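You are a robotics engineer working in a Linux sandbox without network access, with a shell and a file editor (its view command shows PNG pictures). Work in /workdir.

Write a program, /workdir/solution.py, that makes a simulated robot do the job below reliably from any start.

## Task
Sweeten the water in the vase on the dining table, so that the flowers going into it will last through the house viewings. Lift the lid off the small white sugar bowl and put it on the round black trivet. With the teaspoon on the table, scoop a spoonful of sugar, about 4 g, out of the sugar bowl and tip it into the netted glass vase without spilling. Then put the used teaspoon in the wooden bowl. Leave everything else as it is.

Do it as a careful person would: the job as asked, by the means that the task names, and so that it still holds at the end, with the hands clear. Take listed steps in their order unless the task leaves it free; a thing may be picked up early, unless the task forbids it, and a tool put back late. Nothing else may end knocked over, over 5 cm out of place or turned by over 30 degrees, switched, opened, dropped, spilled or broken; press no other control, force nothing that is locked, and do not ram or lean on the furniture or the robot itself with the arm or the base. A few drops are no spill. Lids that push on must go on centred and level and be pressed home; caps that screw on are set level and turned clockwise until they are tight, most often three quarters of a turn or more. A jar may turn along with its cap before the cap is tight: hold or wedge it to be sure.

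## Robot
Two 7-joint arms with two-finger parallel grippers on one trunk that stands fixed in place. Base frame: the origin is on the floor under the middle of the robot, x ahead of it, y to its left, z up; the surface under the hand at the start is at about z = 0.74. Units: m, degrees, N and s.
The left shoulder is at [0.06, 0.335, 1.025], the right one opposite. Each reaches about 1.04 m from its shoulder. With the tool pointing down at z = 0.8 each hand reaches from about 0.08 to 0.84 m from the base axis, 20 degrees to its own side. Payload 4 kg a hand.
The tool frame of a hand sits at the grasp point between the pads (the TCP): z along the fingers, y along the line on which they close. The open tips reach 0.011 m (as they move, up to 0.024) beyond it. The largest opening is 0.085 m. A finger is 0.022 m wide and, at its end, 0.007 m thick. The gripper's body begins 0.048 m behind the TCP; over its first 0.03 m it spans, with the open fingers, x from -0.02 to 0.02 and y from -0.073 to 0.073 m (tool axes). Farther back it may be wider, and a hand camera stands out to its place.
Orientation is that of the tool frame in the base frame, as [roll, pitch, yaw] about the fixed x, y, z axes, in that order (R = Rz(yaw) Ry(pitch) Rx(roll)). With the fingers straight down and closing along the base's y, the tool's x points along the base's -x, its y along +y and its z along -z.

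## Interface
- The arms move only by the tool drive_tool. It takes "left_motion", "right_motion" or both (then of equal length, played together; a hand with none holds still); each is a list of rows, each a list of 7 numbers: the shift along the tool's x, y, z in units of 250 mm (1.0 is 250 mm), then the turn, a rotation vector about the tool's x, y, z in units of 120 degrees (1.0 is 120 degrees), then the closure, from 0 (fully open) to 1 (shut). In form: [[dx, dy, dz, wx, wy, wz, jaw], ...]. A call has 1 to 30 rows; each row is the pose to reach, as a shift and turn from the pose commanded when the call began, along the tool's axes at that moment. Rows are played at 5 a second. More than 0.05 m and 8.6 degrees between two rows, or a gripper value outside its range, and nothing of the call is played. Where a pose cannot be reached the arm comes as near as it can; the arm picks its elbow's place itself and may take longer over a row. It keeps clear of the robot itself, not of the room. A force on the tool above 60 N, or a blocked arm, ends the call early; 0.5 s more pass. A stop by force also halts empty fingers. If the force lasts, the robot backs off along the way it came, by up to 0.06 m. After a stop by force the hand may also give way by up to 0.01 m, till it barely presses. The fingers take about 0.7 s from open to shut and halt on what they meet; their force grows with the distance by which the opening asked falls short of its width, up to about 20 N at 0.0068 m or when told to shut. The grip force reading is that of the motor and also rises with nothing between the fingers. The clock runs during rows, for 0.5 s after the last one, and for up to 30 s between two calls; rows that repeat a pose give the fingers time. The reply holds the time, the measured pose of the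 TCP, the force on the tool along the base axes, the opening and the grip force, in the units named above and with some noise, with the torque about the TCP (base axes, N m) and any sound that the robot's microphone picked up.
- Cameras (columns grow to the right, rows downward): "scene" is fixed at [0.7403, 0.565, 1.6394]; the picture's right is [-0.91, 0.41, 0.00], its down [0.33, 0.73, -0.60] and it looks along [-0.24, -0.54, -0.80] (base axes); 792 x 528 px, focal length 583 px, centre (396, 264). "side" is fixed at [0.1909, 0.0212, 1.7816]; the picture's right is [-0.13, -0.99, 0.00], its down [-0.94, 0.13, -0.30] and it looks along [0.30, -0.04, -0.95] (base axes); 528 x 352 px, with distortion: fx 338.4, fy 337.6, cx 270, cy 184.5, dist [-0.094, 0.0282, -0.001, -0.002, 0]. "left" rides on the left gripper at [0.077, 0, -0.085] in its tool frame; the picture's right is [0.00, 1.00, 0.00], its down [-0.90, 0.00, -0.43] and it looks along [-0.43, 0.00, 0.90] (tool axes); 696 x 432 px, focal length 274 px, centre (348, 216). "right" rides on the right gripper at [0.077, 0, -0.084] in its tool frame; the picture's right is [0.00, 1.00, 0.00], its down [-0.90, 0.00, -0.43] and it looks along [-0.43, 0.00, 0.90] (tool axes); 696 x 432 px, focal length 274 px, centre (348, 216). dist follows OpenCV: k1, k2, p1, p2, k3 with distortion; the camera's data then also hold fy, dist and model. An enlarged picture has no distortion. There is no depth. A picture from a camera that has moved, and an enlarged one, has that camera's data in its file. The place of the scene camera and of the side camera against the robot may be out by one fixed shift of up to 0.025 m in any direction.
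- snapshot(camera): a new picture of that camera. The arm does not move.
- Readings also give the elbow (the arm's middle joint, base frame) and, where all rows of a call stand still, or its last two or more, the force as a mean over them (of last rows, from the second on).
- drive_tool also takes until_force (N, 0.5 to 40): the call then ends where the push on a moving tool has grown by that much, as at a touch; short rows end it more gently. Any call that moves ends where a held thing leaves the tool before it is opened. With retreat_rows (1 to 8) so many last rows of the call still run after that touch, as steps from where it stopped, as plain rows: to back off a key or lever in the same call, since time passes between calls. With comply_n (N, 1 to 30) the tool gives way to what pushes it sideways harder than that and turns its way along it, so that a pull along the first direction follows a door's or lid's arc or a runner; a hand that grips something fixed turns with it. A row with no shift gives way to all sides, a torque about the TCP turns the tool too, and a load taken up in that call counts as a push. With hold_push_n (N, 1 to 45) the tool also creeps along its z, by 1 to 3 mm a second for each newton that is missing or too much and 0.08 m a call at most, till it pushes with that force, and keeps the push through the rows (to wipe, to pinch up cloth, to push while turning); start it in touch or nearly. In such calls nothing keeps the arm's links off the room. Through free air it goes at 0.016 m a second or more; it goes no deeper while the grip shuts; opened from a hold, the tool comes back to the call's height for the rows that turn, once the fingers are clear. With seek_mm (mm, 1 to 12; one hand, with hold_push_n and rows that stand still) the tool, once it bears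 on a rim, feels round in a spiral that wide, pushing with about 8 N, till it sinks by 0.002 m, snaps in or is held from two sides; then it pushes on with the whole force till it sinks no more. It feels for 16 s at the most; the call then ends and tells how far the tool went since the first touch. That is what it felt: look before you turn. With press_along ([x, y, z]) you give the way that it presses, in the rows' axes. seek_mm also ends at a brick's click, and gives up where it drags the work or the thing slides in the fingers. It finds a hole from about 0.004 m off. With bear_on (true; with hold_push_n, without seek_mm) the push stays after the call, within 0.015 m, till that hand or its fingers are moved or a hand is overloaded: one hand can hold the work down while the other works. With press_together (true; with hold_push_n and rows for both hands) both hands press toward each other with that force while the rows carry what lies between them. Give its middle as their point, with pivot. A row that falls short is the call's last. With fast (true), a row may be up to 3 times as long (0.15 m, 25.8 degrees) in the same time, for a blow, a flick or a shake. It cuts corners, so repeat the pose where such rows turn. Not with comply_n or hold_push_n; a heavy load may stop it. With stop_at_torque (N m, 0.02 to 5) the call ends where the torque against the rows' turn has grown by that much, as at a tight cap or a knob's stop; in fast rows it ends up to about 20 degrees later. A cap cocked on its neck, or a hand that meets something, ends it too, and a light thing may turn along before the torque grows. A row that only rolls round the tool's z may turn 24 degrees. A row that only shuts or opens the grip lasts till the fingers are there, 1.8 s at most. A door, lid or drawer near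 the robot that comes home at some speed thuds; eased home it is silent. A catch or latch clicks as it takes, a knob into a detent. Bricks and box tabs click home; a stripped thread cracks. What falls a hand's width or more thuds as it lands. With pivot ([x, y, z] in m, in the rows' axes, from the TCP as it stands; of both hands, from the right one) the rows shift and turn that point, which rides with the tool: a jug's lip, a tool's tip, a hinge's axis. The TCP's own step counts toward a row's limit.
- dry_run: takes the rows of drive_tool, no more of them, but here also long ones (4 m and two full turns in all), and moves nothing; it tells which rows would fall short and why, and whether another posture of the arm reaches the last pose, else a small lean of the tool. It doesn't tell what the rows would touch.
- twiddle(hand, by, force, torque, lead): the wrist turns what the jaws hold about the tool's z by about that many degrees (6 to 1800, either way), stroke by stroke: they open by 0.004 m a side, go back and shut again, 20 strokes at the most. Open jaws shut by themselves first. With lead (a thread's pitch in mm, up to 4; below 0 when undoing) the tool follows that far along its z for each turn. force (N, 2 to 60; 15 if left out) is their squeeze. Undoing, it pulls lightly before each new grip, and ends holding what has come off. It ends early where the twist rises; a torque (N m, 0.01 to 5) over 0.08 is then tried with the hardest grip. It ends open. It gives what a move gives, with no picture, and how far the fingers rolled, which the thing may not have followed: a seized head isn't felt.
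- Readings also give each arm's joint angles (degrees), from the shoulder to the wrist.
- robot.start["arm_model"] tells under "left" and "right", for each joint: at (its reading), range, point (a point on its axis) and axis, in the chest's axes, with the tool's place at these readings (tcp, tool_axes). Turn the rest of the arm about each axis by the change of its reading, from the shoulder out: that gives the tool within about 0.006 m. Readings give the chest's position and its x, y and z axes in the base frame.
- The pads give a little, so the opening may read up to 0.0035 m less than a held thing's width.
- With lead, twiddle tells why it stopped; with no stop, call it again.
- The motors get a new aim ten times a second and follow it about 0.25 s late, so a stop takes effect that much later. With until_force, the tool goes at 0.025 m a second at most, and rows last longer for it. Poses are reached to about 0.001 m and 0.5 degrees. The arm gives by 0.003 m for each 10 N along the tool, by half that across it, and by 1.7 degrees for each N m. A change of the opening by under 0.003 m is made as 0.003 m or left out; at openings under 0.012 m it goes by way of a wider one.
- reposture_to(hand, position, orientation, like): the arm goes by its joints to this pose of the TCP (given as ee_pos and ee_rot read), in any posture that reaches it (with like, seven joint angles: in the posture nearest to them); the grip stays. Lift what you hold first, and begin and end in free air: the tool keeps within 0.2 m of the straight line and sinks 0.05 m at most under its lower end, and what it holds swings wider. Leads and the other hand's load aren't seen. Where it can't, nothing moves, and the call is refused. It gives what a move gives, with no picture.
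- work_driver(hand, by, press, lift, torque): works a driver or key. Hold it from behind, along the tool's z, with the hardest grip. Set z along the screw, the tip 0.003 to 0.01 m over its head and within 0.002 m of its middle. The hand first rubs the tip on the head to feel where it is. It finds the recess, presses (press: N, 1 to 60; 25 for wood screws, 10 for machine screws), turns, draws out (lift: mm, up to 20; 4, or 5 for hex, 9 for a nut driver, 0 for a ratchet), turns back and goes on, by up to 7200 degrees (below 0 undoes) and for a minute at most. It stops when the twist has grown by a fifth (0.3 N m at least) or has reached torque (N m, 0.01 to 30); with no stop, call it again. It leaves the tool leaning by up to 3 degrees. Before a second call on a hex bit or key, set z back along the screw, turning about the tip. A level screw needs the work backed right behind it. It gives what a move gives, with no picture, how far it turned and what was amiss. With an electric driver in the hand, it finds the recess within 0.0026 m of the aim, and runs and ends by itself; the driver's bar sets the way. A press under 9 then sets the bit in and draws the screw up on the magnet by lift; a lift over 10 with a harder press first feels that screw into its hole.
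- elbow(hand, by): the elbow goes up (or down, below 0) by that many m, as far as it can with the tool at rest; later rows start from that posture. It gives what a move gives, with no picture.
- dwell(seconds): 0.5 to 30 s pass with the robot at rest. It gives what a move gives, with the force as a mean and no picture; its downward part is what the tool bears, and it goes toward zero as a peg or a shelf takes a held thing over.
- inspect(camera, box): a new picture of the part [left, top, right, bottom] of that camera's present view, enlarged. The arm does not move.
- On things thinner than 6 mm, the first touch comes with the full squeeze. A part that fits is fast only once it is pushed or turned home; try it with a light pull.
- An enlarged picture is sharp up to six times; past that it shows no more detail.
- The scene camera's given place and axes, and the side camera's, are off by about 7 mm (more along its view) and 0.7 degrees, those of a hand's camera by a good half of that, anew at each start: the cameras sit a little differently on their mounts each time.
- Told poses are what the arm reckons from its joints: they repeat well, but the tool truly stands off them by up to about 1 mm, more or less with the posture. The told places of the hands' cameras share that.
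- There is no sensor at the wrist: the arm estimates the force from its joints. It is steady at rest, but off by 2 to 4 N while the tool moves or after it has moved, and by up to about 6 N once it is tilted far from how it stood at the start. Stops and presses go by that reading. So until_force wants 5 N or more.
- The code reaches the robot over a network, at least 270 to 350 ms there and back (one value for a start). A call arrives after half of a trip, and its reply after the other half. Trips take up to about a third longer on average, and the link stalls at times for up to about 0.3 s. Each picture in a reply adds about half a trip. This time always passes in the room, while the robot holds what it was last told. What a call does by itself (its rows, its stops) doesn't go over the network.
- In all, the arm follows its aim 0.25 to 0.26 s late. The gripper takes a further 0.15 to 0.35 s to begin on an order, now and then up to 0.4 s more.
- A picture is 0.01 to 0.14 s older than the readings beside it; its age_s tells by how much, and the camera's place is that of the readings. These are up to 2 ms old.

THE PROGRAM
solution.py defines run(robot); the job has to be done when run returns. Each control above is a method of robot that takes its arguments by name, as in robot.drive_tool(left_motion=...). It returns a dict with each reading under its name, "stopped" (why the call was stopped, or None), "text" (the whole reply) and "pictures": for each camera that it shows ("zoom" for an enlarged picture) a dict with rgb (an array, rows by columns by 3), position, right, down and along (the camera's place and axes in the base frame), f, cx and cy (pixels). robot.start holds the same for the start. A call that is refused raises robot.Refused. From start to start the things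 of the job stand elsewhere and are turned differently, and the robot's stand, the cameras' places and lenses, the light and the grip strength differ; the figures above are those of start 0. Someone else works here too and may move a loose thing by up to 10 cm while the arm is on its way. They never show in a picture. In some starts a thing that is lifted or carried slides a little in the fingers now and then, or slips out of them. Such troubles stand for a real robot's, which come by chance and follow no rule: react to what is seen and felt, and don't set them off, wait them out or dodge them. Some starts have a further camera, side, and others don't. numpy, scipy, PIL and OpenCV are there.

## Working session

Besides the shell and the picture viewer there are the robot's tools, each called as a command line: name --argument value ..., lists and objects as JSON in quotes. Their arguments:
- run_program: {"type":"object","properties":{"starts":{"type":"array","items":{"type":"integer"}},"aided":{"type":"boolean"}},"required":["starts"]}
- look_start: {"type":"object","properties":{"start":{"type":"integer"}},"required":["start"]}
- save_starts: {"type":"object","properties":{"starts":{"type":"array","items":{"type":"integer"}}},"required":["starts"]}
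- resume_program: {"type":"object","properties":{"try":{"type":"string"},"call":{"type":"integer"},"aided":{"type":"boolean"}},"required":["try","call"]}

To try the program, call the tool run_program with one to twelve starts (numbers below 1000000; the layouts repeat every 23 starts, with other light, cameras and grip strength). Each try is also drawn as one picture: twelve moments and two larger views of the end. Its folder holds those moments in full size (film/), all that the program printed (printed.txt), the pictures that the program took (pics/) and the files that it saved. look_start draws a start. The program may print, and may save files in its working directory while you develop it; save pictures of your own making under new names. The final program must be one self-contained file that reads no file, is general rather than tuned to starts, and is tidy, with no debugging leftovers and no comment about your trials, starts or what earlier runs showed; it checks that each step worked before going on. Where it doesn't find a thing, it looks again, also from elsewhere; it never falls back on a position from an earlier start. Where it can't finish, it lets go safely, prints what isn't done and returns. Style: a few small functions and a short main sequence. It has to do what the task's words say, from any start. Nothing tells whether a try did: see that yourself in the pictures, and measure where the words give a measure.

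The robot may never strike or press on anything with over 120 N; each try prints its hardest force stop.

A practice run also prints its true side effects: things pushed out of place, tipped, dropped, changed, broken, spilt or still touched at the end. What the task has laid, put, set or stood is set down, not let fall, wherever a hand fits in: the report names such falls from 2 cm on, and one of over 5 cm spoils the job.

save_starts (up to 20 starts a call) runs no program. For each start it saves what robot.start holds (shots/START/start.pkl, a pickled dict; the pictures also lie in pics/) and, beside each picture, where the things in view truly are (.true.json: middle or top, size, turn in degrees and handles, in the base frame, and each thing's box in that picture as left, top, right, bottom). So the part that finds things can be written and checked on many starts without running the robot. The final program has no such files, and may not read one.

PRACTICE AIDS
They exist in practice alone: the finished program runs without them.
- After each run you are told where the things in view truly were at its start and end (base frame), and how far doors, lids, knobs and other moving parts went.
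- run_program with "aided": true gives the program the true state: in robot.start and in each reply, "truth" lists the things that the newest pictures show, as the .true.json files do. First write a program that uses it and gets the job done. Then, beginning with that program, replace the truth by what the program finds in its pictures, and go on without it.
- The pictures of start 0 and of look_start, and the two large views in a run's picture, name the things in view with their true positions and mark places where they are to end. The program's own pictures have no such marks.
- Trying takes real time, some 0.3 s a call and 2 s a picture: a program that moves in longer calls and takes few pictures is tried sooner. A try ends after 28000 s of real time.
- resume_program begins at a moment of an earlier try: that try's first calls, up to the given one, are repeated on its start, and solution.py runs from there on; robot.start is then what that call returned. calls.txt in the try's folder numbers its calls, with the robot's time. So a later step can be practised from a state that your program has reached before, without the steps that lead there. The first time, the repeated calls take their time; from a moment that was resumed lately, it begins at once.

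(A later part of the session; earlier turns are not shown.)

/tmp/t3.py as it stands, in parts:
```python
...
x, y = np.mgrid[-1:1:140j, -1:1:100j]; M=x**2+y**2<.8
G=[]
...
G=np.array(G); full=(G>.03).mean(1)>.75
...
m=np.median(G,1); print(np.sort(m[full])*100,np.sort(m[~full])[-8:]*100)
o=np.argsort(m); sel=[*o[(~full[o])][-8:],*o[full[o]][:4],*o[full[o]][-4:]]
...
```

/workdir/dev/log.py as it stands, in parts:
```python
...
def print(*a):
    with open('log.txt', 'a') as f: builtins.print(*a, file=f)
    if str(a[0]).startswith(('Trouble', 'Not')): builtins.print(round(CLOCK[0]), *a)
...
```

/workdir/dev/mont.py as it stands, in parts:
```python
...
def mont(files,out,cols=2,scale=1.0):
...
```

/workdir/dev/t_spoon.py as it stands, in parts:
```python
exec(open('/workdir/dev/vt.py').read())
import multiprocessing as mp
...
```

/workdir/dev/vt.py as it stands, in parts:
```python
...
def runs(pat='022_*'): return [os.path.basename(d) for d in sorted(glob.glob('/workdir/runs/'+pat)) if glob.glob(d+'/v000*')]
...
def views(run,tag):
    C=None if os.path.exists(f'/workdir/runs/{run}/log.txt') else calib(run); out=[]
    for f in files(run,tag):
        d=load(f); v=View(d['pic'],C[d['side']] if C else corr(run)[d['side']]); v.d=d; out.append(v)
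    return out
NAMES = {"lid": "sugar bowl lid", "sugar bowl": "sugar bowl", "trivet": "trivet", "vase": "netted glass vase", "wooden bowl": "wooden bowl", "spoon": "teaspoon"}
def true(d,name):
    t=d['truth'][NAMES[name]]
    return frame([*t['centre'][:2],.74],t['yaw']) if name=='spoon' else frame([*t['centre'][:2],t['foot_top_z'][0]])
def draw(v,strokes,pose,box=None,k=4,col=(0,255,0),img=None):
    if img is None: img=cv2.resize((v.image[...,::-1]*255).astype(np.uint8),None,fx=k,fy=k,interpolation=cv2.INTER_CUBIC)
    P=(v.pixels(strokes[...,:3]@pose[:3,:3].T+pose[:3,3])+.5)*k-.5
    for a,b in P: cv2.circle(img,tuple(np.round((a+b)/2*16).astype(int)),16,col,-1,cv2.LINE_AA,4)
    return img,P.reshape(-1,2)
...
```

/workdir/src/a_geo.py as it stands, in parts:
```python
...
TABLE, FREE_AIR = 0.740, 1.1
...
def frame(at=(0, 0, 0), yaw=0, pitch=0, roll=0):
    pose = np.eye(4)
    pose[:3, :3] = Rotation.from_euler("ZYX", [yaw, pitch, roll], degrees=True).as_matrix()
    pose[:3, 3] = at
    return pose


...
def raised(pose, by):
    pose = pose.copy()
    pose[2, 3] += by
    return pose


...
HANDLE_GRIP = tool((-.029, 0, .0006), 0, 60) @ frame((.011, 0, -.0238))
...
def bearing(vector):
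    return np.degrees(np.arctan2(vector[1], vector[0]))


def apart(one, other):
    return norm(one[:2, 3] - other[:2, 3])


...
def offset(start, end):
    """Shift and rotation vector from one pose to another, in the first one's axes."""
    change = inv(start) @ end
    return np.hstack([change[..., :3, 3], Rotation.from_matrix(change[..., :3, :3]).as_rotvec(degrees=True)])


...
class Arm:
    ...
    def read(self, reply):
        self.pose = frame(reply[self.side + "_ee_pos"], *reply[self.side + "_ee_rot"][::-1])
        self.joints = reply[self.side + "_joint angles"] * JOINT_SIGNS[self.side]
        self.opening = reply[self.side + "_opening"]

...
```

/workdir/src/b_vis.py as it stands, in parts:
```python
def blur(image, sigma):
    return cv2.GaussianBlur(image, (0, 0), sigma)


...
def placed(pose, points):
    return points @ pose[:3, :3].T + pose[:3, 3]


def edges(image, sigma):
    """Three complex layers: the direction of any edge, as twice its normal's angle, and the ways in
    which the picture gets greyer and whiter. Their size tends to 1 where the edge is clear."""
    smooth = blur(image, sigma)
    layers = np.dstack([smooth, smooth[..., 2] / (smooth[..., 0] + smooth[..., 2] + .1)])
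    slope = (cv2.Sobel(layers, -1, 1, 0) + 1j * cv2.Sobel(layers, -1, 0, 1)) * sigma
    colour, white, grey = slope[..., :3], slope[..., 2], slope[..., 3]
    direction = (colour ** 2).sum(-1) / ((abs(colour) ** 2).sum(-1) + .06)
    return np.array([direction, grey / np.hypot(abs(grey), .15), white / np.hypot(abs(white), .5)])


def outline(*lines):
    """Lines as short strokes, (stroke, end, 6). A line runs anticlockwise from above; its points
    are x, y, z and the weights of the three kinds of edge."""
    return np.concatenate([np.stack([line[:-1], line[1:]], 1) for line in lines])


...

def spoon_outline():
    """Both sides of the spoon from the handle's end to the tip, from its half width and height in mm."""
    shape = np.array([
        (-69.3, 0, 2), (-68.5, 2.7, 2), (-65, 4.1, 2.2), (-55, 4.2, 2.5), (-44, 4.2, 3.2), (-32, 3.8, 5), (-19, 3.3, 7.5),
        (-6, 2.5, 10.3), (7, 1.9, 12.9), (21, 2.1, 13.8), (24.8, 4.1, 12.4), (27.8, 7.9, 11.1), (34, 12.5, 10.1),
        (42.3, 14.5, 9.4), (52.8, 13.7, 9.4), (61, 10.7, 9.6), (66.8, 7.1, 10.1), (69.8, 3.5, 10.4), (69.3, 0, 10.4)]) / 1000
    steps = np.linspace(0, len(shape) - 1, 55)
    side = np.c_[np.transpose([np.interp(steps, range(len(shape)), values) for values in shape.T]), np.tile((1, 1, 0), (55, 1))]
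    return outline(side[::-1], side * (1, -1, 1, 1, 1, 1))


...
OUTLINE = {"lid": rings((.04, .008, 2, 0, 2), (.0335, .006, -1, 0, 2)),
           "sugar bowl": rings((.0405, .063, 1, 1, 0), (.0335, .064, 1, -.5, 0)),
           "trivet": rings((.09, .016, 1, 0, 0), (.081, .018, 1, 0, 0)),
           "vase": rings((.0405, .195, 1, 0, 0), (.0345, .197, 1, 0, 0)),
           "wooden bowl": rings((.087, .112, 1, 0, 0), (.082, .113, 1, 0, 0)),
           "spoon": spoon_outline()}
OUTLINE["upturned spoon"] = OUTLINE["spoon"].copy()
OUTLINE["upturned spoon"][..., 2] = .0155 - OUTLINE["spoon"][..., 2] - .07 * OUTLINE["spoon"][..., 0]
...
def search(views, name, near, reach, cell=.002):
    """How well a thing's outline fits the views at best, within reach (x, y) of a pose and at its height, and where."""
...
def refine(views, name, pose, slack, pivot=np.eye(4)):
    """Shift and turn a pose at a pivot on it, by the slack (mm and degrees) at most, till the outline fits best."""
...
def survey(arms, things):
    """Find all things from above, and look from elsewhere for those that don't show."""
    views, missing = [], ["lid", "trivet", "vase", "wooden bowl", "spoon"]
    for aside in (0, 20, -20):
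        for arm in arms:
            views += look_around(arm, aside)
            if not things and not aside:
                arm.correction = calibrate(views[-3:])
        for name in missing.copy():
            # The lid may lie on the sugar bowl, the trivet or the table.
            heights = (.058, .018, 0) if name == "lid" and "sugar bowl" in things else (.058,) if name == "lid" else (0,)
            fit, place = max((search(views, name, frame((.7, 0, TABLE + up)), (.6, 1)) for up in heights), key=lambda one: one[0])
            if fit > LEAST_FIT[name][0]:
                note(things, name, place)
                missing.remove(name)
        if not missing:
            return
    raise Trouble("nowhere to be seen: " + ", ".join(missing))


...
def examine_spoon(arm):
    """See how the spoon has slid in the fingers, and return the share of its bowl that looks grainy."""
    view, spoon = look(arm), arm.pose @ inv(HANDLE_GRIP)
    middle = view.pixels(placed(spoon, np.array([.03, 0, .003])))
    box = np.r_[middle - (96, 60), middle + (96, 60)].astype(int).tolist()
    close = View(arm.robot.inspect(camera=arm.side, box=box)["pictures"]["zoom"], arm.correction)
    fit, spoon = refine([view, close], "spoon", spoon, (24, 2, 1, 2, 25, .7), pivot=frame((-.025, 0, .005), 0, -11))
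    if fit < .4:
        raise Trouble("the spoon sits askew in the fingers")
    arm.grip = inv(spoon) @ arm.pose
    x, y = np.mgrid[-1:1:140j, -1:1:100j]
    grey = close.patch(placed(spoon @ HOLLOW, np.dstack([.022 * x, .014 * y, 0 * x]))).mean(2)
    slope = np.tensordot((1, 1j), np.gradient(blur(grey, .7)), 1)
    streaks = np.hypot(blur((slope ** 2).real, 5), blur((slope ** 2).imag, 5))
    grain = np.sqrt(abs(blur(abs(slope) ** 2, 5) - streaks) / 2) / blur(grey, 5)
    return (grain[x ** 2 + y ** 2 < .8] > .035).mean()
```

```bash
cd /workdir && cat dev/log.py; cat dev/inject.py; cat dev/ds.py
```

```text
# ---- dev logging
import pickle, sys
import builtins
def print(*a):
    with open('log.txt', 'a') as f: builtins.print(*a, file=f)
    if str(a[0]).startswith(('Trouble', 'Not')): builtins.print(round(CLOCK[0]), *a)
np.set_printoptions(precision=1, suppress=True, linewidth=170)
NAMES = {"lid": "sugar bowl lid", "sugar bowl": "sugar bowl", "trivet": "trivet", "vase": "netted glass vase", "wooden bowl": "wooden bowl", "spoon": "teaspoon"}
LIM, WORST = {}, [(999,), (9,)]
TRUTH, COUNT, ARMS, CLOCK = {}, [0], {}, [0]
def _true(name):
    t = TRUTH.get(NAMES[name])
    if t: return frame([*t["centre"][:2], TABLE], t["yaw"]) if name == "spoon" else frame([*t["centre"][:2], t["foot_top_z"][0]])
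class _Spy:
    def __init__(self, robot): self._r = robot
    def __getattr__(self, k):
        f = getattr(self._r, k)
        if k in ("start", "Refused"): return f
        def call(**kw):
            r = f(**kw); CLOCK[0] = r.get("time", CLOCK[0])
            for t in r.get("truth", []): TRUTH[t["name"]] = t
            for sd in ("left", "right"):
                if sd + "_elbow" in r:
                    j = np.array(r[sd + "_joint angles"]); m = np.min([j - LIM[sd][:, 0], LIM[sd][:, 1] - j], 0); ez = r[sd + "_elbow"][2]
                    if m.min() < WORST[0][0] and CLOCK[0] > 60 and sys._getframe(2).f_code.co_name not in ('swing', 'park', 'look_around'): WORST[0] = (round(m.min()), sd, int(m.argmin()) + 1, round(CLOCK[0]))
                    if ez < WORST[1][0]: WORST[1] = (ez, sd, round(CLOCK[0]))
            if k in ("drive_tool", "reposture_to"):
                sd = kw.get("hand") or ("left" if "left_motion" in kw else "right"); P = frame(r[sd + "_ee_pos"], *r[sd + "_ee_rot"][::-1]); fr = sys._getframe(1); ch = []
                while fr and fr.f_code.co_name != "run": ch.append(fr.f_code.co_name); fr = fr.f_back
                with open("joints.txt", "a") as fj: builtins.print(f"{CLOCK[0]:4.0f}", sd[0], np.round(np.array(r[sd + "_joint angles"]) * JOINT_SIGNS[sd]).astype(int), np.round(postures(sd, P)[0]).astype(int), "<".join(c for c in ch if c not in ("g", "move", "succeeds", "carry")), file=fj)
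            if r.get("stopped") and "until_force" not in kw: print("   stopped:", r["stopped"])
            if k in ("snapshot", "inspect"):
                fr = sys._getframe(1)
                while fr.f_code.co_name == "look": fr = fr.f_back
                tag = {"look_around": "survey", "examine_spoon": "grip" if k == "inspect" else "held", "put_away": "laid"}.get(fr.f_code.co_name) or fr.f_locals.get("name", fr.f_code.co_name).replace(" ", "")
                a = ARMS[kw["camera"]]; p = dict(list(r["pictures"].values())[0]); p["rgb"] = cv2.imencode(".png", p["rgb"])[1]
                pickle.dump(dict(tag=tag, side=a.side, pic=p, pose=a.pose, grip=a.grip, held=a.held, opening=a.opening, truth=dict(TRUTH), corr=a.correction), open(f"v{COUNT[0]:03d}_{tag}.pkl", "wb")); COUNT[0] += 1
            return r
        return call
def _wrap(name, after):
    f = globals()[name]
    def g(*a, **k):
        r = f(*a, **k); after(r, *a); return r
    globals()[name] = g
_S = {}
_wrap("search", lambda r, v, n, near, reach: (_S.update(fit=r[0]), reach[0] > .5 and print(f"  seek {n} z{near[2,3]:.3f} {r[0]:.2f}", np.round(r[1][:2, 3], 3).tolist(), round(bearing(r[1][:3, 0])), "err", _true(n) is not None and round(apart(r[1], _true(n)) * 1000)), reach[0] < .5 and r[0] < LEAST_FIT[n][1] and print("  unseen", n, round(r[0], 2))))
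_wrap("refine", lambda r, v, n, p, sl, *a: (_S.update(ref=r[0]), sys._getframe(3).f_code.co_name == "put_away" and print(f"  laid fit {r[0]:.2f}", offset(p, r[1]) * np.repeat([1000, 1], 3))))
_wrap("calibrate", lambda r, v: print("  calib", offset(np.eye(4), r) * np.repeat([1000, 10], 3)))
def _loc(r, arm, n, things):
    e = offset(_true(n), things[n]) * np.repeat([1000, 1], 3) if _true(n) is not None else np.zeros(6)
    print(f"{CLOCK[0]:4.0f} {arm.side} {n} {_S['fit']:.2f}/{_S['ref']:.2f}", np.round(things[n][:2, 3], 3).tolist(), "hd", round(bearing(arm.pose[:3, 0])), "ease", round(_S.get('ease', 9), 2), "err", e[[0, 1, 5]])
_wrap("locate", _loc)
def _exam(r, arm):
    G = frame((-.025, 0, .005), 0, -11); S = arm.pose @ inv(arm.grip); o = offset(S @ G, arm.pose @ inv(HANDLE_GRIP) @ G) * np.repeat([1000, 1], 3); t = TRUTH.get("teaspoon"); e = ""
    if t: e = (S[:3, :3].T @ (placed(S, np.array([0, 0, .007])) - t["centre"]) * 1000, round(np.degrees(np.arccos(S[2, 2])) - t["tilt"], 1))
    print(f"{CLOCK[0]:4.0f}   held {_S['ref']:.2f} slid {o[0]:.1f} dip {-o[4]:.1f} fill {r:.2f} open {arm.opening*1000:.1f}", *e)
_wrap("examine_spoon", _exam)
_wrap("refine", lambda r, v, n, *a: sys._getframe(2).f_code.co_name == "<genexpr>" and print(f"  side? {n} {r[0]:.2f}", TRUTH.get("teaspoon", {}).get("tilt")))
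_wrap("turn_spoon", lambda r, a, t, h: print("  turned to", np.round(h[:2, 3], 3).tolist(), round(bearing(h[:3, 0]))))
_easiest = Arm.easiest
def _e2(self, *a, **k):
    r = _easiest(self, *a, **k); _S["ease"] = r[0]; return r
Arm.easiest = _e2
_init = Arm.__init__
def _init2(self, robot, side): _init(self, robot, side); ARMS[side] = self
Arm.__init__ = _init2
_run = run
def run(robot):
    for sd in ("left", "right"): LIM[sd] = np.array([(-175,175),(-126,126),(-175,175),(2,145),(-175,175),(-117,117),(-175,175)])
    _run(_Spy(robot)); print("end", CLOCK[0], WORST)

_todo = ["trivet", "short", "vase", "wooden bowl"]
_locate = locate
def locate(arm, name, things):
    if name in _todo and arm.held:
        _todo.remove(name); raise Trouble("INJECTED " + name)
    return _locate(arm, name, things)
_examine = examine_spoon
def examine_spoon(arm):
    r = _examine(arm)
    if r > .85 and "short" in _todo:
        _todo.remove("short"); return .5
    return r
import glob,pickle,cv2,numpy as np,sys
sys.path.insert(0,'/workdir/dev'); from mont import mont
def load(f):
    d=pickle.load(open(f,'rb')); d['pic']['rgb']=cv2.imdecode(d['pic']['rgb'],1); d['file']=f; return d
def files(run,tag='*'): return sorted(glob.glob(f'/workdir/runs/{run}/v*_{tag}.pkl'))
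if __name__=='__main__':
    fs=sum([files(sys.argv[3],t) for t in sys.argv[4:]],[]); print([f.split('/')[-1] for f in fs])
    mont([load(f)['pic']['rgb'][...,::-1] for f in fs],'/workdir/m.png',int(sys.argv[1]),float(sys.argv[2]))
```

```bash
cd /workdir && tail -30 runs/043_start2/joints.txt; grep -n "" runs/043_start2/calls.txt | sed -n '20,45p' | cut -c1-260
```

```text
  95 r [  8  17  26  78  -7  86 144] [ 27  16   0  78   0  86 137] swing<park<move_lid
 105 r [-20 -17  -2  90  11  79 -22] [-22 -17   0  90  11  79 -22] swing<park<move_lid
 112 l [ -48   28    2   59   26   99 -102] [ -48   29    0   58   26  100 -103] swing<look_around<move_lid
 113 l [ -48   28    1   59   26   99 -102] [ -48   29    0   58   26  100 -103] look_around<move_lid
 117 l [  3  11 -24  89  10  34  -7] [-17  10   0  89   1  33  -1] look_around<move_lid
 120 l [ 39  38 -55  56   3  96  84] [ 14  29   0  58 -27 100 103] look_around<move_lid
 125 l [ 21 -17   2  90 -11  79  22] [ 22 -17   0  90 -11  79  21] swing<park<look_around<move_lid
 130 r [ -25   29    1   57   26  100 -103] [ -24   29    0   58   26  100 -103] swing<look_around<move_lid
 131 r [ -25   29    1   57   26  100 -103] [ -24   29    0   58   26  100 -103] look_around<move_lid
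 135 r [ 23   9 -21  90  10  34  -9] [ 7  9  0 89  0 33  0] look_around<move_lid
 139 r [ 61  32 -49  60  -4  95  86] [ 38  29   0  58 -26 100 103] look_around<move_lid
 145 r [-20 -17  -2  90  10  79 -22] [-22 -17   0  90  11  79 -21] swing<park<look_around<move_lid
 155 r [ 57  79 -37  44   2 112 139] [ 46  77   0  41 -25 116 155] travel<move_lid
 157 r [ 58  71 -37  45  -3 118 135] [ 47  69   0  42 -26 123 151] swing<travel<move_lid
 158 l [ 21 -17   2  90 -11  79  22] [ 22 -17   0  90 -11  79  21] swing<park<let_go
 159 r [ 58  70 -37  46  -4 118 135] [ 47  68   0  43 -27 122 151] swing<park<let_go
 160 l [ 21 -17   2  90 -11  79  22] [ 22 -17   0  90 -11  79  21] swing<park<let_go
 162 r [ 58  69 -37  46  -4 117 134] [ 47  67   0  43 -27 122 151] swing<park<let_go
 163 l [ 21 -17   2  90 -11  79  22] [ 22 -17   0  90 -11  79  21] swing<park<let_go
 164 r [ 59  68 -38  46  -4 118 134] [ 47  66   0  43 -27 123 151] swing<park<let_go
 165 l [ 21 -17   2  90 -11  79  22] [ 22 -17   0  90 -11  79  21] swing<park<let_go
 166 r [ 60  68 -40  46  -4 117 133] [ 47  66   0  44 -28 122 151] swing<park<let_go
 167 l [ 21 -17   2  90 -11  79  22] [ 22 -17   0  90 -11  79  21] swing<park<let_go
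 168 r [ 60  67 -40  46  -4 118 132] [ 47  65   0  43 -28 123 150] swing<park<let_go
 169 l [ 21 -17   2  90 -11  79  22] [ 22 -17   0  90 -11  79  21] swing<park<let_go
 170 r [ 60  67 -40  46  -4 118 132] [ 47  64   0  43 -28 123 150] swing<park<let_go
 171 l [ 21 -17   2  90 -11  79  22] [ 22 -17   0  90 -11  79  21] swing<park<let_go
 172 r [ 61  66 -42  46  -3 118 131] [ 48  64   0  44 -28 123 150] swing<park<let_go
 173 l [ 21 -17   2  90 -11  79  22] [ 22 -17   0  90 -11  79  21] swing<park<let_go
 174 r [ 61  66 -42  46  -3 118 131] [ 48  63   0  44 -29 123 149] swing<park<let_go
20:20 58.4 s reposture_to
21:21 79.1 s drive_tool
22:22 79.4 s snapshot
23:23 82.1 s drive_tool
24:24 83.6 s drive_tool
25:25 85.3 s drive_tool
26:26 89.6 s drive_tool
27:27 91.1 s drive_tool
28:28 92.7 s drive_tool
29:29 95.3 s drive_tool
30:30 104.6 s reposture_to
31:31 111.9 s reposture_to
32:32 112.9 s drive_tool
33:33 113.2 s snapshot
34:34 116.6 s drive_tool
35:35 116.9 s snapshot
36:36 120.1 s drive_tool
37:37 120.4 s snapshot
38:38 124.6 s reposture_to
39:39 129.7 s reposture_to
40:40 131.4 s drive_tool
41:41 131.7 s snapshot
42:42 134.9 s drive_tool
43:43 135.2 s snapshot
44:44 138.6 s drive_tool
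45:45 138.9 s snapshot
```

```bash
cd /workdir && cat dev/vt.py; ls dev; for t in survey spoon sugarbowl held grip laid lies_upturned lid; do echo $t $(ls runs/*/v*_$t.pkl 2>/dev/null | wc -l); done; ls runs | sed 's/_start.*//' | uniq -c | tr '\n' ' '
```

```text
import sys,time,warnings; warnings.filterwarnings('ignore'); sys.path.insert(0,'/workdir/dev')
from ds import *
exec(open('/workdir/src/a_geo.py').read()+open('/workdir/src/b_vis.py').read())
np.set_printoptions(precision=2,suppress=True,linewidth=170)
import os
def runs(pat='022_*'): return [os.path.basename(d) for d in sorted(glob.glob('/workdir/runs/'+pat)) if glob.glob(d+'/v000*')]
def calib(run,redo=False):
    f=f'/workdir/runs/{run}/calib.pkl'
    if os.path.exists(f) and not redo: return pickle.load(open(f,'rb'))
    D=[load(x) for x in files(run,'survey')]; C={}
    for side in ('left','right'): C[side]=calibrate([View(d['pic'],np.eye(4)) for d in D if d['side']==side][:3])
    pickle.dump(C,open(f,'wb')); return C
def views(run,tag):
    C=None if os.path.exists(f'/workdir/runs/{run}/log.txt') else calib(run); out=[]
    for f in files(run,tag):
        d=load(f); v=View(d['pic'],C[d['side']] if C else corr(run)[d['side']]); v.d=d; out.append(v)
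    return out
NAMES = {"lid": "sugar bowl lid", "sugar bowl": "sugar bowl", "trivet": "trivet", "vase": "netted glass vase", "wooden bowl": "wooden bowl", "spoon": "teaspoon"}
def true(d,name):
    t=d['truth'][NAMES[name]]
    return frame([*t['centre'][:2],.74],t['yaw']) if name=='spoon' else frame([*t['centre'][:2],t['foot_top_z'][0]])
def draw(v,strokes,pose,box=None,k=4,col=(0,255,0),img=None):
    if img is None: img=cv2.resize((v.image[...,::-1]*255).astype(np.uint8),None,fx=k,fy=k,interpolation=cv2.INTER_CUBIC)
    P=(v.pixels(strokes[...,:3]@pose[:3,:3].T+pose[:3,3])+.5)*k-.5
    for a,b in P: cv2.circle(img,tuple(np.round((a+b)/2*16).astype(int)),16,col,-1,cv2.LINE_AA,4)
    return img,P.reshape(-1,2)
def crop(img,P,m=30,size=500):
    lo=np.maximum(P.min(0)-m,0).astype(int); hi=(P.max(0)+m).astype(int); c=img[lo[1]:hi[1],lo[0]:hi[0]]
    s=size/max(c.shape[:2]); c=cv2.resize(c,None,fx=s,fy=s,interpolation=cv2.INTER_AREA); o=np.zeros((size,size,3),np.uint8); o[:c.shape[0],:c.shape[1]]=c; return o

import functools
@functools.cache
def corr(run):
    C={}
    for f in files(run):
        d=pickle.load(open(f,'rb')); C[d['side']]=d['corr']
    return C
a_geo_old.py
an.py
b_vis_old.py
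base.py
c_steps_old.py
ds.py
inject.py
inject_dump.py
inject_lid.py
inject_mat.py
kin.py
log.py
mk_amount.sh
mont.py
p1.py
p10.py
p11.py
p12.py
p13.py
p14.py
p2.py
p3.py
p4.py
p5.py
p6.py
p7.py
p8.py
p9.py
piles.py
sc.py
sim.py
src_v1
src_v2
src_v3
st.py
stub.py
t_amount.py
t_dry.py
t_false.py
t_flip.py
t_lid.py
t_spoon.py
vt.py
zs.py
survey 996
spoon 161
sugarbowl 62
held 247
grip 280
laid 36
lies_upturned 55
lid 143
      1 003       1 004       1 005       1 006       1 007       1 008       1 009       1 010       1 011       4 012       3 013       1 014       3 015       2 016       1 017       1 018       1 019       1 020       3 021       8 022       2 023      12 024       2 025       1 026       3 027       1 028       3 029       4 030       6 031       6 032       6 033       1 034       1 035       1 036       1 037       1 038       1 039       1 040       6 041       4 042       5 043 
```

```bash
cd /workdir && cat > dev/t_cue.py <<'EOF'
exec(open('/workdir/dev/vt.py').read())
import multiprocessing as mp
old_edges=edges; OLD={k:v.copy() for k,v in OUTLINE.items()}
def new_edges(image, sigma):
    smooth=blur(image,sigma)
    colour=(cv2.Sobel(smooth,-1,1,0)+1j*cv2.Sobel(smooth,-1,0,1))*sigma
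    white,blue=colour[...,2],colour[...,2]-.85*colour[...,1]
    return np.array([(colour**2).sum(-1)/((abs(colour)**2).sum(-1)+.06), blue/np.hypot(abs(blue),.15), white/np.hypot(abs(white),.5)])
def use(w):
    global edges
    for k in OLD: OUTLINE[k]=OLD[k].copy()
    edges=old_edges if w is None else new_edges
    if w is not None:
        for k in ('spoon','upturned spoon'): OUTLINE[k][...,3:]=w
VAR=[None]+eval(sys.argv[2])
def job(a):
    run,tag=a; out=[]; vs=views(run,tag if tag!='grip' else 'held')
    zs={int(v.d['file'].split('/v')[-1][:3]):v for v in views(run,'grip')} if tag=='grip' else None
    for v in vs[:3]:
        row=[]
        try:
          for w in VAR:
            use(w)
            if tag in('spoon','sugarbowl'):
                n={'spoon':'spoon','sugarbowl':'sugar bowl'}[tag]; T=true(v.d,n); T[2,3]=TABLE
                f,p=search([v],n,frame(T[:3,3]),(.13,.13)); f2,p=refine([v],n,p,(4,4,0,0,0,5 if n=='spoon' else 0)); e=offset(T,p)*np.repeat([1000,1],3)
                row.append([f,f2,e[0],e[1],e[5] if n=='spoon' else 0, v.d['truth'][NAMES[n]].get('tilt',0)])
            if tag=='lies_upturned':
                T=true(v.d,'spoon'); u,d=(refine([v],n,T,(14,4,0,0,0,5))[0] for n in('spoon','upturned spoon')); row.append([u,d-u,v.d['truth']['teaspoon']['tilt']])
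            if tag=='grip':
                z=zs[int(v.d['file'].split('/v')[-1][:3])+1]; S=v.d['pose']@inv(HANDLE_GRIP)
                f,S=refine([v,z],'spoon',S,(24,2,1,2,25,.7),pivot=frame((-.025,0,.005),0,-11)); t=z.d['truth']['teaspoon']
                e=S[:3,:3].T@(placed(S,np.array([0,0,.007]))-t['centre'])*1000; row.append([f,*e,np.degrees(np.arccos(S[2,2]))-t['tilt']])
          out.append((run,row))
        except KeyError as e: pass
    return out
if __name__=='__main__':
  for tag in sys.argv[1].split(','):
    R=runs('024_*')+runs('031_*')+runs('033_*')+runs('041_*')+runs('02[5-9]_*')+runs('030_*')
    if tag=='grip': R=R[::2]
    with mp.Pool(2) as p: O=sum(p.map(job,[(r,tag) for r in R],1),[])
    A=np.array([o[1] for o in O]); pickle.dump(O,open(f'/tmp/cue_{tag}.pkl','wb')); print(tag,len(A))
    for k,w in enumerate(VAR):
        print(w); print(np.percentile(A[:,k],[0,5,50,95,100],axis=0).T)
EOF
time OMP_NUM_THREADS=1 python3 dev/t_cue.py spoon,sugarbowl,lies_upturned,grip "[(.5,1.5,.5)]"
```

```text
spoon 96
None
[[  0.54   0.87   1.38   1.56   1.6 ]
 [  0.91   1.23   1.58   1.64   1.71]
 [ -9.23  -2.12  -0.1    1.84   2.71]
 [ -3.2   -1.05  -0.15   1.2    2.38]
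 [ -2.49  -1.07   0.19   1.12   1.82]
 [  0.     0.     0.    18.   176.  ]]
(0.5, 1.5, 0.5)
[[  0.54   1.17   1.75   1.95   2.04]
 [  1.04   1.32   1.91   2.03   2.07]
 [-10.17  -2.76  -0.06   1.79   3.81]
 [ -3.04  -1.    -0.08   1.13   2.43]
 [ -1.96  -1.     0.2    1.1    1.71]
 [  0.     0.     0.    18.   176.  ]]
sugarbowl 48
None
[[ 0.73  0.78  0.87  0.98  1.18]
 [ 0.72  0.75  0.93  1.01  1.04]
 [-3.18 -2.62 -1.26  0.65  1.27]
 [-3.21 -2.46 -0.38  1.48  3.79]
 [ 0.    0.    0.    0.    0.  ]
 [ 0.    0.    0.    0.    0.  ]]
(0.5, 1.5, 0.5)
[[ 0.76  0.78  0.92  1.04  1.19]
 [ 0.68  0.81  0.95  1.04  1.06]
 [-3.17 -2.74 -1.07  0.32  1.16]
 [-3.23 -2.59 -0.47  1.7   3.66]
 [ 0.    0.    0.    0.    0.  ]
 [ 0.    0.    0.    0.    0.  ]]
lies_upturned 41
None
[[ 1.46  1.5   1.59  1.66  1.71]
 [-0.26 -0.25 -0.13 -0.08 -0.08]
 [ 0.    0.    0.   18.   18.  ]]
(0.5, 1.5, 0.5)
[[ 1.72  1.77  1.91  2.03  2.1 ]
 [-0.22 -0.21 -0.13 -0.07 -0.05]
 [ 0.    0.    0.   18.   18.  ]]
grip 59
None
[[   0.71    0.8     0.96    1.21    1.26]
 [  -1.87   -1.36    0.32    1.96    3.02]
 [  -1.74   -1.28   -0.16    1.21    2.72]
 [  -2.91   -0.68    0.24    1.1     1.45]
 [-169.79   -4.2    -0.06    1.06    1.27]]
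(0.5, 1.5, 0.5)
[[   0.68    0.76    1.03    1.39    1.45]
 [  -1.95   -1.29    0.92   17.54   28.78]
 [  -1.54   -1.26   -0.2     1.14    2.44]
 [  -2.97   -1.11    0.12    1.03    1.17]
 [-170.21   -4.95   -0.54    8.71   12.32]]
real	5m0.490s
user	9m36.762s
sys	0m3.223s
```

```bash
cd /workdir && time OMP_NUM_THREADS=1 python3 dev/t_cue.py grip "[(1,1,0),(1,.5,0),(.7,1.5,0)]"
```

```text
grip 59
None
[[   0.71    0.8     0.96    1.21    1.26]
 [  -1.87   -1.36    0.32    1.96    3.02]
 [  -1.74   -1.28   -0.16    1.21    2.72]
 [  -2.91   -0.68    0.24    1.1     1.45]
 [-169.79   -4.2    -0.06    1.06    1.27]]
(1, 1, 0)
[[   0.79    0.82    0.98    1.24    1.28]
 [  -1.89   -1.54    0.06    1.73    1.93]
 [  -1.76   -1.35   -0.17    1.08    2.26]
 [  -2.83   -0.7     0.18    1.12    1.36]
 [-170.34   -4.23   -0.03    0.95    1.23]]
(1, 0.5, 0)
[[   0.63    0.65    0.76    0.93    0.95]
 [  -2.02   -1.81    0.03    1.42    1.9 ]
 [  -1.76   -1.34   -0.21    0.99    2.25]
 [  -2.72   -0.72    0.15    1.11    1.29]
 [-170.31   -4.1    -0.05    0.99    1.16]]
(0.7, 1.5, 0)
[[   0.73    0.86    1.04    1.37    1.43]
 [  -1.9    -1.49    0.25    2.04    3.64]
 [  -1.77   -1.26   -0.18    1.11    2.28]
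 [  -2.84   -0.73    0.21    1.1     1.49]
 [-170.29   -4.37   -0.11    1.1     1.38]]
real	2m53.476s
user	5m33.114s
sys	0m1.365s
```

```bash
cd /workdir && time OMP_NUM_THREADS=1 python3 dev/t_spoon.py "[(.5,0,0,0,0,0,1.5),(.7,0,0,0,0,0,1.5),(.5,0,0,0,0,1.5,0),(.5,0,.5,0,0,0,1.5),(.5,0,0,0,0,.75,.75)]"
```

```text
3/15  6  1.12 0.70 0.4 | 1.17 0.77 0.5 | 1.58 0.94 0.7 | 1.33 0.87 0.6 | 1.35 0.83 0.6
3/16  6  1.60 0.71 0.8 | 1.79 0.77 0.9 | 2.01 0.94 1.0 | 2.00 0.81 1.0 | 1.80 0.81 0.9
3/2   6  0.85 0.76 0.4 | 0.94 0.78 0.5 | 1.28 1.00 0.5 | 1.08 0.84 0.4 | 1.07 0.88 0.4
3/7   6  0.83 0.69 0.6 | 0.85 0.76 0.7 | 1.26 0.92 0.9 | 1.03 0.79 0.7 | 1.04 0.77 0.8
3/9   6  0.76 0.78 0.8 | 0.80 0.86 0.9 | 1.12 0.99 1.1 | 0.95 0.90 1.0 | 0.93 0.89 0.9
2/22  6  0.61 0.70 0.5 | 0.68 0.77 0.5 | 0.98 0.93 0.6 | 0.78 0.83 0.5 | 0.80 0.82 0.6
2/22  18 0.78 0.90 0.6 | 0.85 0.94 0.7 | 1.26 1.25 0.9 | 0.98 1.05 0.8 | 1.02 1.08 0.8
3/9   18 1.03 0.99 1.0 | 1.14 1.05 1.1 | 1.57 1.25 1.2 | 1.40 1.13 1.1 | 1.30 1.12 1.1
3/2   6  1.42 0.74 0.7 | 1.50 0.77 0.7 | 1.59 0.97 1.0 | 1.61 0.82 0.8 | 1.51 0.86 0.8
3/7   6  1.37 0.73 0.8 | 1.49 0.75 0.8 | 1.67 0.95 1.0 | 1.55 0.83 0.9 | 1.54 0.86 0.9
3/15  6  1.61 0.71 0.8 | 1.74 0.77 0.8 | 1.90 0.94 1.1 | 1.78 0.80 0.8 | 1.74 0.83 0.9
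3/1   6  1.88 0.67 0.8 | 2.03 0.74 0.9 | 2.09 0.91 1.0 | 1.89 0.79 0.9 | 2.00 0.79 0.9
1/6   6  1.76 0.74 1.1 | 1.88 0.89 1.1 | 1.98 1.02 1.2 | 1.96 0.90 1.2 | 1.86 0.88 1.1
1/13  6  1.37 0.65 0.8 | 1.46 0.74 0.8 | 1.60 0.84 1.0 | 1.62 0.72 0.9 | 1.49 0.74 0.9
real	1m53.750s
user	3m31.837s
sys	0m8.715s
```

```bash
cd /workdir && sed -i 's/blue\/np.hypot(abs(blue),.15)/blue\/np.hypot(abs(blue),float(os.environ.get("NORM",.15)))/' dev/t_cue.py && time NORM=.06 OMP_NUM_THREADS=1 python3 dev/t_cue.py spoon,sugarbowl,lies_upturned,grip "[(.5,1.5,0)]"
```

```text
spoon 96
None
[[  0.54   0.87   1.38   1.56   1.6 ]
 [  0.91   1.23   1.58   1.64   1.71]
 [ -9.23  -2.12  -0.1    1.84   2.71]
 [ -3.2   -1.05  -0.15   1.2    2.38]
 [ -2.49  -1.07   0.19   1.12   1.82]
 [  0.     0.     0.    18.   176.  ]]
(0.5, 1.5, 0)
[[  0.64   1.23   1.62   1.76   1.79]
 [  0.77   1.34   1.76   1.83   1.85]
 [ -7.71  -2.14   0.25   2.32   9.34]
 [ -3.26  -1.09  -0.17   1.23   2.48]
 [ -1.86  -0.92   0.22   1.19   3.  ]
 [  0.     0.     0.    18.   176.  ]]
sugarbowl 48
None
[[ 0.73  0.78  0.87  0.98  1.18]
 [ 0.72  0.75  0.93  1.01  1.04]
 [-3.18 -2.62 -1.26  0.65  1.27]
 [-3.21 -2.46 -0.38  1.48  3.79]
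 [ 0.    0.    0.    0.    0.  ]
 [ 0.    0.    0.    0.    0.  ]]
(0.5, 1.5, 0)
[[ 0.8   0.84  0.97  1.11  1.29]
 [ 0.67  0.86  1.01  1.09  1.15]
 [-4.17 -2.82 -1.23  0.42  1.63]
 [-3.24 -2.62 -0.37  1.96  4.64]
 [ 0.    0.    0.    0.    0.  ]
 [ 0.    0.    0.    0.    0.  ]]
lies_upturned 41
None
[[ 1.46  1.5   1.59  1.66  1.71]
 [-0.26 -0.25 -0.13 -0.08 -0.08]
 [ 0.    0.    0.   18.   18.  ]]
(0.5, 1.5, 0)
[[ 1.65  1.7   1.77  1.83  1.86]
 [-0.27 -0.27 -0.14 -0.08 -0.07]
 [ 0.    0.    0.   18.   18.  ]]
grip 59
None
[[   0.71    0.8     0.96    1.21    1.26]
 [  -1.87   -1.36    0.32    1.96    3.02]
 [  -1.74   -1.28   -0.16    1.21    2.72]
 [  -2.91   -0.68    0.24    1.1     1.45]
 [-169.79   -4.2    -0.06    1.06    1.27]]
(0.5, 1.5, 0)
[[   0.76    0.84    1.05    1.32    1.4 ]
 [  -2.03   -1.72    0.46    4.83   20.16]
 [  -1.79   -1.21   -0.19    1.14    2.21]
 [  -2.96   -0.89    0.17    1.1     1.39]
 [-170.38   -4.5    -0.2     1.43    9.75]]
real	4m40.276s
user	8m58.550s
sys	0m3.137s
```

```bash
cd /workdir && sed -i 's/if tag==.grip.: R=R\[::2\]/pass/; s/^VAR=\[None\]+eval/VAR=eval/' dev/t_cue.py && time NORM=.06 OMP_NUM_THREADS=1 python3 dev/t_cue.py grip "[None,(1,1,0),(1,.7,0)]"
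```

```text
grip 118
None
[[   0.71    0.79    0.98    1.22    1.27]
 [  -2.43   -1.53    0.15    2.07    4.99]
 [  -1.74   -1.14    0.15    1.35    2.72]
 [  -2.97   -0.86    0.06    1.11    3.03]
 [-169.79   -3.      0.04    1.2     2.21]]
(1, 1, 0)
[[   0.73    0.86    1.07    1.29    1.35]
 [  -2.86   -1.81    0.03    2.14   11.22]
 [  -1.78   -1.24    0.08    1.39    2.25]
 [  -2.93   -0.88    0.09    1.17    3.07]
 [-170.37   -3.1     0.01    1.21    3.81]]
(1, 0.7, 0)
[[   0.66    0.75    0.91    1.09    1.13]
 [  -2.88   -1.84   -0.06    1.94    6.62]
 [  -1.76   -1.25    0.06    1.34    2.24]
 [  -2.88   -0.88    0.09    1.17    2.91]
 [-170.4    -3.14   -0.01    1.08    2.98]]
real	3m52.627s
user	7m35.372s
sys	0m1.765s
```

```bash
cd /workdir && cp -r src dev/src_v4 && python3 - <<'EOF'
import re
p='src/b_vis.py'; s=open(p).read()
old=s[s.index('def edges('):s.index('def outline(')]
new='''def edges(image, sigma):
    """Three complex layers: the direction of any edge, as twice its normal's angle, and the ways in
    which the picture gets bluer and whiter. Their size tends to 1 where the edge is clear."""
    smooth = blur(image, sigma)
    slope = (cv2.Sobel(smooth, -1, 1, 0) + 1j * cv2.Sobel(smooth, -1, 0, 1)) * sigma
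    direction = (slope ** 2).sum(-1) / ((abs(slope) ** 2).sum(-1) + .06)
    white, blue = slope[..., 2], slope[..., 2] - .85 * slope[..., 1]
    return np.array([direction, blue / np.hypot(abs(blue), .06), white / np.hypot(abs(white), .5)])


'''
s=s.replace(old,new)
s=s.replace('def spoon_outline():','def spoon_outline(*weights):').replace('np.tile((1, 1, 0), (55, 1))]','np.tile(weights, (55, 1))]')
s=s.replace('"spoon": spoon_outline()}','"spoon": spoon_outline(.5, 1.5, 0), "held spoon": spoon_outline(1, .7, 0)}')
s=s.replace('refine([view, close], "spoon",','refine([view, close], "held spoon",')
s=s.replace('''    views, missing = [], ["lid", "trivet", "vase", "wooden bowl", "spoon"]
    for aside in (0, 20, -20):
''','''    missing = ["lid", "trivet", "vase", "wooden bowl", "spoon"]
    for aside in (0, 20, -20):
        views = []
''')
open(p,'w').write(s)
EOF
cat > dev/t_cue2.py <<'EOF'
exec(open('/workdir/dev/vt.py').read())
import multiprocessing as mp
def job(a):
    run,tag=a; out=[]
    for v in views(run,{'absent':'woodenbowl','nospoon':'lid','nobowl':'trivet'}.get(tag,tag))[:2 if tag in('spoon','locate2') else 1]:
        try:
            if tag in('spoon','locate2'):
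                T=true(v.d,'spoon'); f,p=search([v],'spoon',frame(T[:3,3]),(.13,.13)); r=[f]
                for n in('spoon','held spoon'):
                    f2,q=refine([v],n,p,(4,4,0,0,0,5)); e=offset(T,q)*np.repeat([1000,1],3); r+=[e[0],e[1],e[5]]
                out.append((run,r+[v.d['truth']['teaspoon']['tilt']]))
            if tag=='nospoon':
                T=true(v.d,'spoon'); L=true(v.d,'lid'); r=[]
                for c in (L[:3,3]*(1,1,0)+(0,0,TABLE), L[:3,3]*(1,1,0)+(-.17,0,TABLE)):
                    f,p=search([v],'spoon',frame(c),(.13,.13)); r.append(f if apart(p,T)>.08 else 0)
                out.append((run,r))
            if tag=='nobowl':
                B=true(v.d,'sugar bowl'); f,p=search([v],'sugar bowl',frame(true(v.d,'trivet')[:3,3]),(.13,.13)); out.append((run,[f if apart(p,B)>.03 else 0]))
            if tag=='laid':
                t=v.d['truth']['teaspoon']; G=v.d['pose']@inv(v.d['grip']); G=raised(G,-.11)
                out.append((run,[refine([v],n,G,(20,20,15,0,15,30))[0] for n in('spoon','held spoon')]+[refine([v],n,raised(G,.11)@frame(yaw=y)@frame((0,0,0)),(20,20,15,0,15,30))[0]*0+refine([v],n,frame(G[:3,3])@frame(yaw=y)@frame(-G[:3,3])@G,(20,20,15,0,15,30))[0] for n in('spoon','held spoon') for y in (90,)]))
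        except KeyError as e: pass
    return out
if __name__=='__main__':
  for tag in sys.argv[1].split(','):
    R=runs('024_*')+runs('031_*')+runs('033_*')+runs('041_*')+runs('02[5-9]_*')+runs('030_*')
    if tag=='locate2': R=runs('04[23]_*')
    with mp.Pool(2) as p: O=sum(p.map(job,[(r,tag) for r in R],1),[])
    A=np.array([o[1] for o in O]); print(tag,len(A)); print(np.percentile(A,[0,5,50,95,100],axis=0).T)
    if tag=='spoon': [print(r,np.array(x)) for r,x in O if x[0]<1.35 or abs(x[1])>3]
    if tag=='locate2': [print(r,np.array(x)) for r,x in O]
EOF
time OMP_NUM_THREADS=1 python3 dev/t_cue2.py spoon,locate2,nospoon,nobowl,laid
```

```text
spoon 76
[[  0.64   1.03   1.62   1.77   1.79]
 [ -3.63  -1.77   0.4    2.32   9.34]
 [ -3.26  -1.02  -0.29   1.23   2.48]
 [ -1.5   -0.76   0.2    0.92   3.  ]
 [ -3.91  -1.62   0.43   2.68   9.32]
 [ -3.19  -1.07  -0.19   1.32   2.46]
 [ -2.43  -0.82   0.13   0.78   3.  ]
 [  0.     0.     0.    18.   176.  ]]
024_start11 [ 0.64 -1.66  0.97 -0.44 -1.37 -0.19 -2.43 18.  ]
024_start18 [ 0.88  2.81 -3.26  1.21  2.7  -3.19  1.26  4.  ]
031_start6 [ 1.33  0.25 -0.58  0.17  0.2  -0.39 -0.03  0.  ]
033_start19 [ 1.28  0.2  -0.97 -0.84  0.2  -0.73 -0.68 18.  ]
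041_start6 [ 1.32 -0.08 -0.43 -0.26  0.03  0.03 -0.41  0.  ]
025_start21 [  1.05  -0.01   0.32  -1.32  -0.02   0.28  -1.09 176.  ]
027_start6 [0.71 9.34 2.31 3.   9.32 2.22 3.   1.  ]
027_start6 [ 0.96  1.39 -0.6   0.21  1.37 -0.54  0.11  0.  ]
030_start4 [ 1.68 -3.63 -0.64  1.43 -3.91 -0.63  1.37 13.  ]
locate2 0Traceback (most recent call last):
  File "/workdir/dev/t_cue2.py", line 29, in <module>
    A=np.array([o[1] for o in O]); print(tag,len(A)); print(np.percentile(A,[0,5,50,95,100],axis=0).T)
                                                            ~~~~~~~~~~~~~^^^^^^^^^^^^^^^^^^^^^^^^^^
    return _quantile_unchecked(
        a, q, axis, out, overwrite_input, method, keepdims, weights)
    return _ureduce(a,
                    func=_quantile_ureduce_func,
    ...<5 lines>...
                    overwrite_input=overwrite_input,
                    method=method)
    r = func(a, **kwargs)
    result = _quantile(arr,
                       quantiles=q,
    ...<2 lines>...
                       out=out,
                       weights=wgt)
    slices_having_nans = np.isnan(arr[-1, ...])
                                  ~~~^^^^^^^^^
IndexError: index -1 is out of bounds for axis 0 with size 0

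real	1m8.035s
user	2m9.715s
sys	0m0.951s
```

```bash
cd /workdir && ls runs/043_start7 | grep pkl | tail -5; sed -i "s/'nobowl':'trivet'}.get(tag,tag))\[:2 if tag in('spoon','locate2') else 1\]/'nobowl':'trivet','locate2':'spoon'}.get(tag,tag))[1 if tag=='locate2' else 0:3 if tag in('spoon','locate2') else 1]/" dev/t_cue2.py; time OMP_NUM_THREADS=1 python3 dev/t_cue2.py locate2,nospoon,nobowl,laid
```

```text
v038_survey.pkl
v039_survey.pkl
v040_survey.pkl
v041_survey.pkl
v042_survey.pkl
locate2 7
[[ 0.63  0.85  1.47  1.73  1.75]
 [-1.78 -1.57 -0.05  5.44  6.77]
 [-1.11 -1.05 -0.19  0.45  0.48]
 [-1.07 -0.96 -0.25  0.83  0.9 ]
 [-1.13 -0.85  0.61  5.46  6.8 ]
 [-1.17 -0.95 -0.37  0.36  0.37]
 [-0.67 -0.54  0.01  0.67  0.71]
 [ 0.    1.2   5.   13.   13.  ]]
042_start15 [ 1.47 -0.05 -0.13 -0.7   0.61 -0.22 -0.67  5.  ]
042_start15 [ 1.37 -1.78 -0.92 -1.07 -0.12 -0.4  -0.25  5.  ]
042_start2 [ 1.58 -0.2  -1.11 -0.33 -0.2  -1.17 -0.24  0.  ]
042_start2 [ 1.69 -1.06 -0.19 -0.25 -1.13 -0.37  0.01  5.  ]
042_start7 [ 1.75  0.61  0.38  0.67  0.99  0.34  0.58 13.  ]
042_start7 [ 1.4   2.32  0.48  0.9   2.32  0.37  0.71 13.  ]
043_start2 [ 0.63  6.77 -0.4   0.11  6.8  -0.42  0.1   4.  ]
nospoon 39
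[[0.36 0.39 0.47 0.6  0.68]
 [0.   0.18 0.26 0.39 0.52]]
nobowl 38
[[0.74 0.76 0.8  0.84 0.84]]
laid 21
[[1.01 1.04 1.17 1.33 1.53]
 [0.83 0.87 0.98 1.14 1.29]
 [0.14 0.15 0.25 0.31 0.31]
 [0.05 0.06 0.11 0.17 0.18]]
real	1m11.178s
user	2m9.594s
sys	0m1.618s
```

```bash
cd /workdir && cat > /tmp/show.py <<'EOF'
exec(open('/workdir/dev/vt.py').read())
ims=[]
for r,ks in (('024_start11',(0,1)),('024_start18',(0,1)),('027_start6',(0,1)),('043_start2',(1,))):
    vs=views(r,'spoon')
    for k in ks:
        v=vs[k]; T=true(v.d,'spoon'); f,p=search([v],'spoon',frame(T[:3,3]),(.13,.13))
        if f>1.3: continue
        img,P=draw(v,OUTLINE['spoon'],T,k=1); cv2.putText(img,f'{r} {k} {f:.2f}',(10,30),0,.8,(0,0,255),2); ims.append(img)
mont(ims,'/workdir/m.png',3,.7)
EOF
python3 /tmp/show.py
```

```text
(no output)
```

View /workdir/m.png

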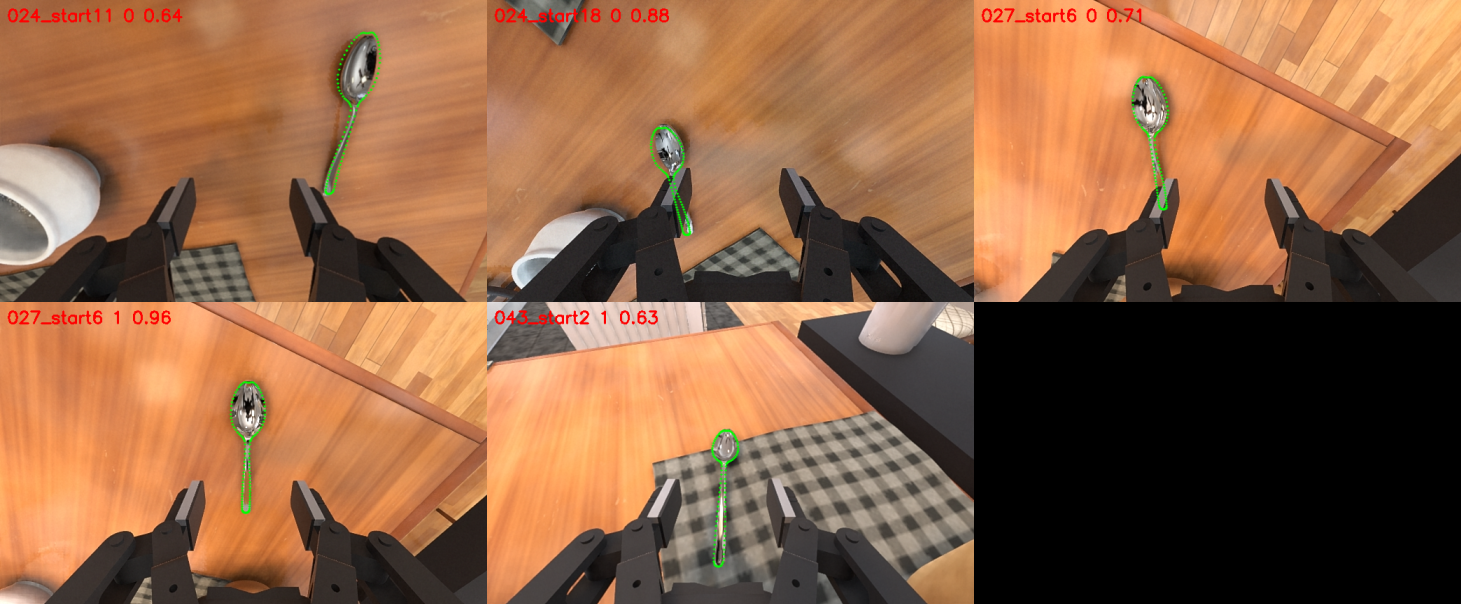

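```bash
cd /workdir && cat > dev/t_cue3.py <<'EOF'
exec(open('/workdir/dev/vt.py').read())
import multiprocessing as mp
def job(run):
    vs=views(run,'survey'); out=[]
    for k in range(0,len(vs)-5,6):
        V=vs[k:k+6]
        if 'teaspoon' not in V[-1].d['truth']: continue
        T=true(V[-1].d,'spoon'); f,p=search(V,'spoon',frame((.7,0,TABLE)),(.6,1))
        out.append((run,k,round(float(f),2),round(apart(p,T)*1000),round((bearing(p[:3,0])-bearing(T[:3,0])+180)%360-180),V[-1].d['truth']['teaspoon']['tilt']))
    return out[:2]
if __name__=='__main__':
    v=views('025_start21','spoon')[0]; T=true(v.d,'spoon'); print([refine([v],n,T,(14,4,0,0,0,5))[0] for n in('spoon','upturned spoon')])
    R=runs('024_*')+runs('031_*')+runs('033_*')+runs('041_*')+runs('025_*')+runs('043_*')+['042_start22']
    with mp.Pool(2) as p: O=sum(p.map(job,R,1),[])
    print(len(O)); [print(o) for o in sorted(O,key=lambda o:o[2]) if o[2]<1.6 or o[3]>8 or abs(o[4])>6]
EOF
time OMP_NUM_THREADS=1 python3 dev/t_cue3.py
```

```text
[np.float64(1.7561697744985212), np.float64(1.6166350703334256)]
57
('042_start22', 6, 0.98, 1, -2, 7)
('031_start4', 0, 1.08, 6, 10, 0)
('031_start14', 0, 1.09, 1, -1, 0)
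('043_start9', 6, 1.12, 3, 6, 2)
('033_start16', 0, 1.24, 2, 0, 0)
('043_start7', 6, 1.26, 2, 0, 7)
('043_start2', 6, 1.28, 2, 2, 4)
('043_start15', 6, 1.58, 2, 0, 9)
('043_start2', 0, 1.59, 3, 2, 0)
real	6m2.031s
user	10m46.008s
sys	0m7.576s
```

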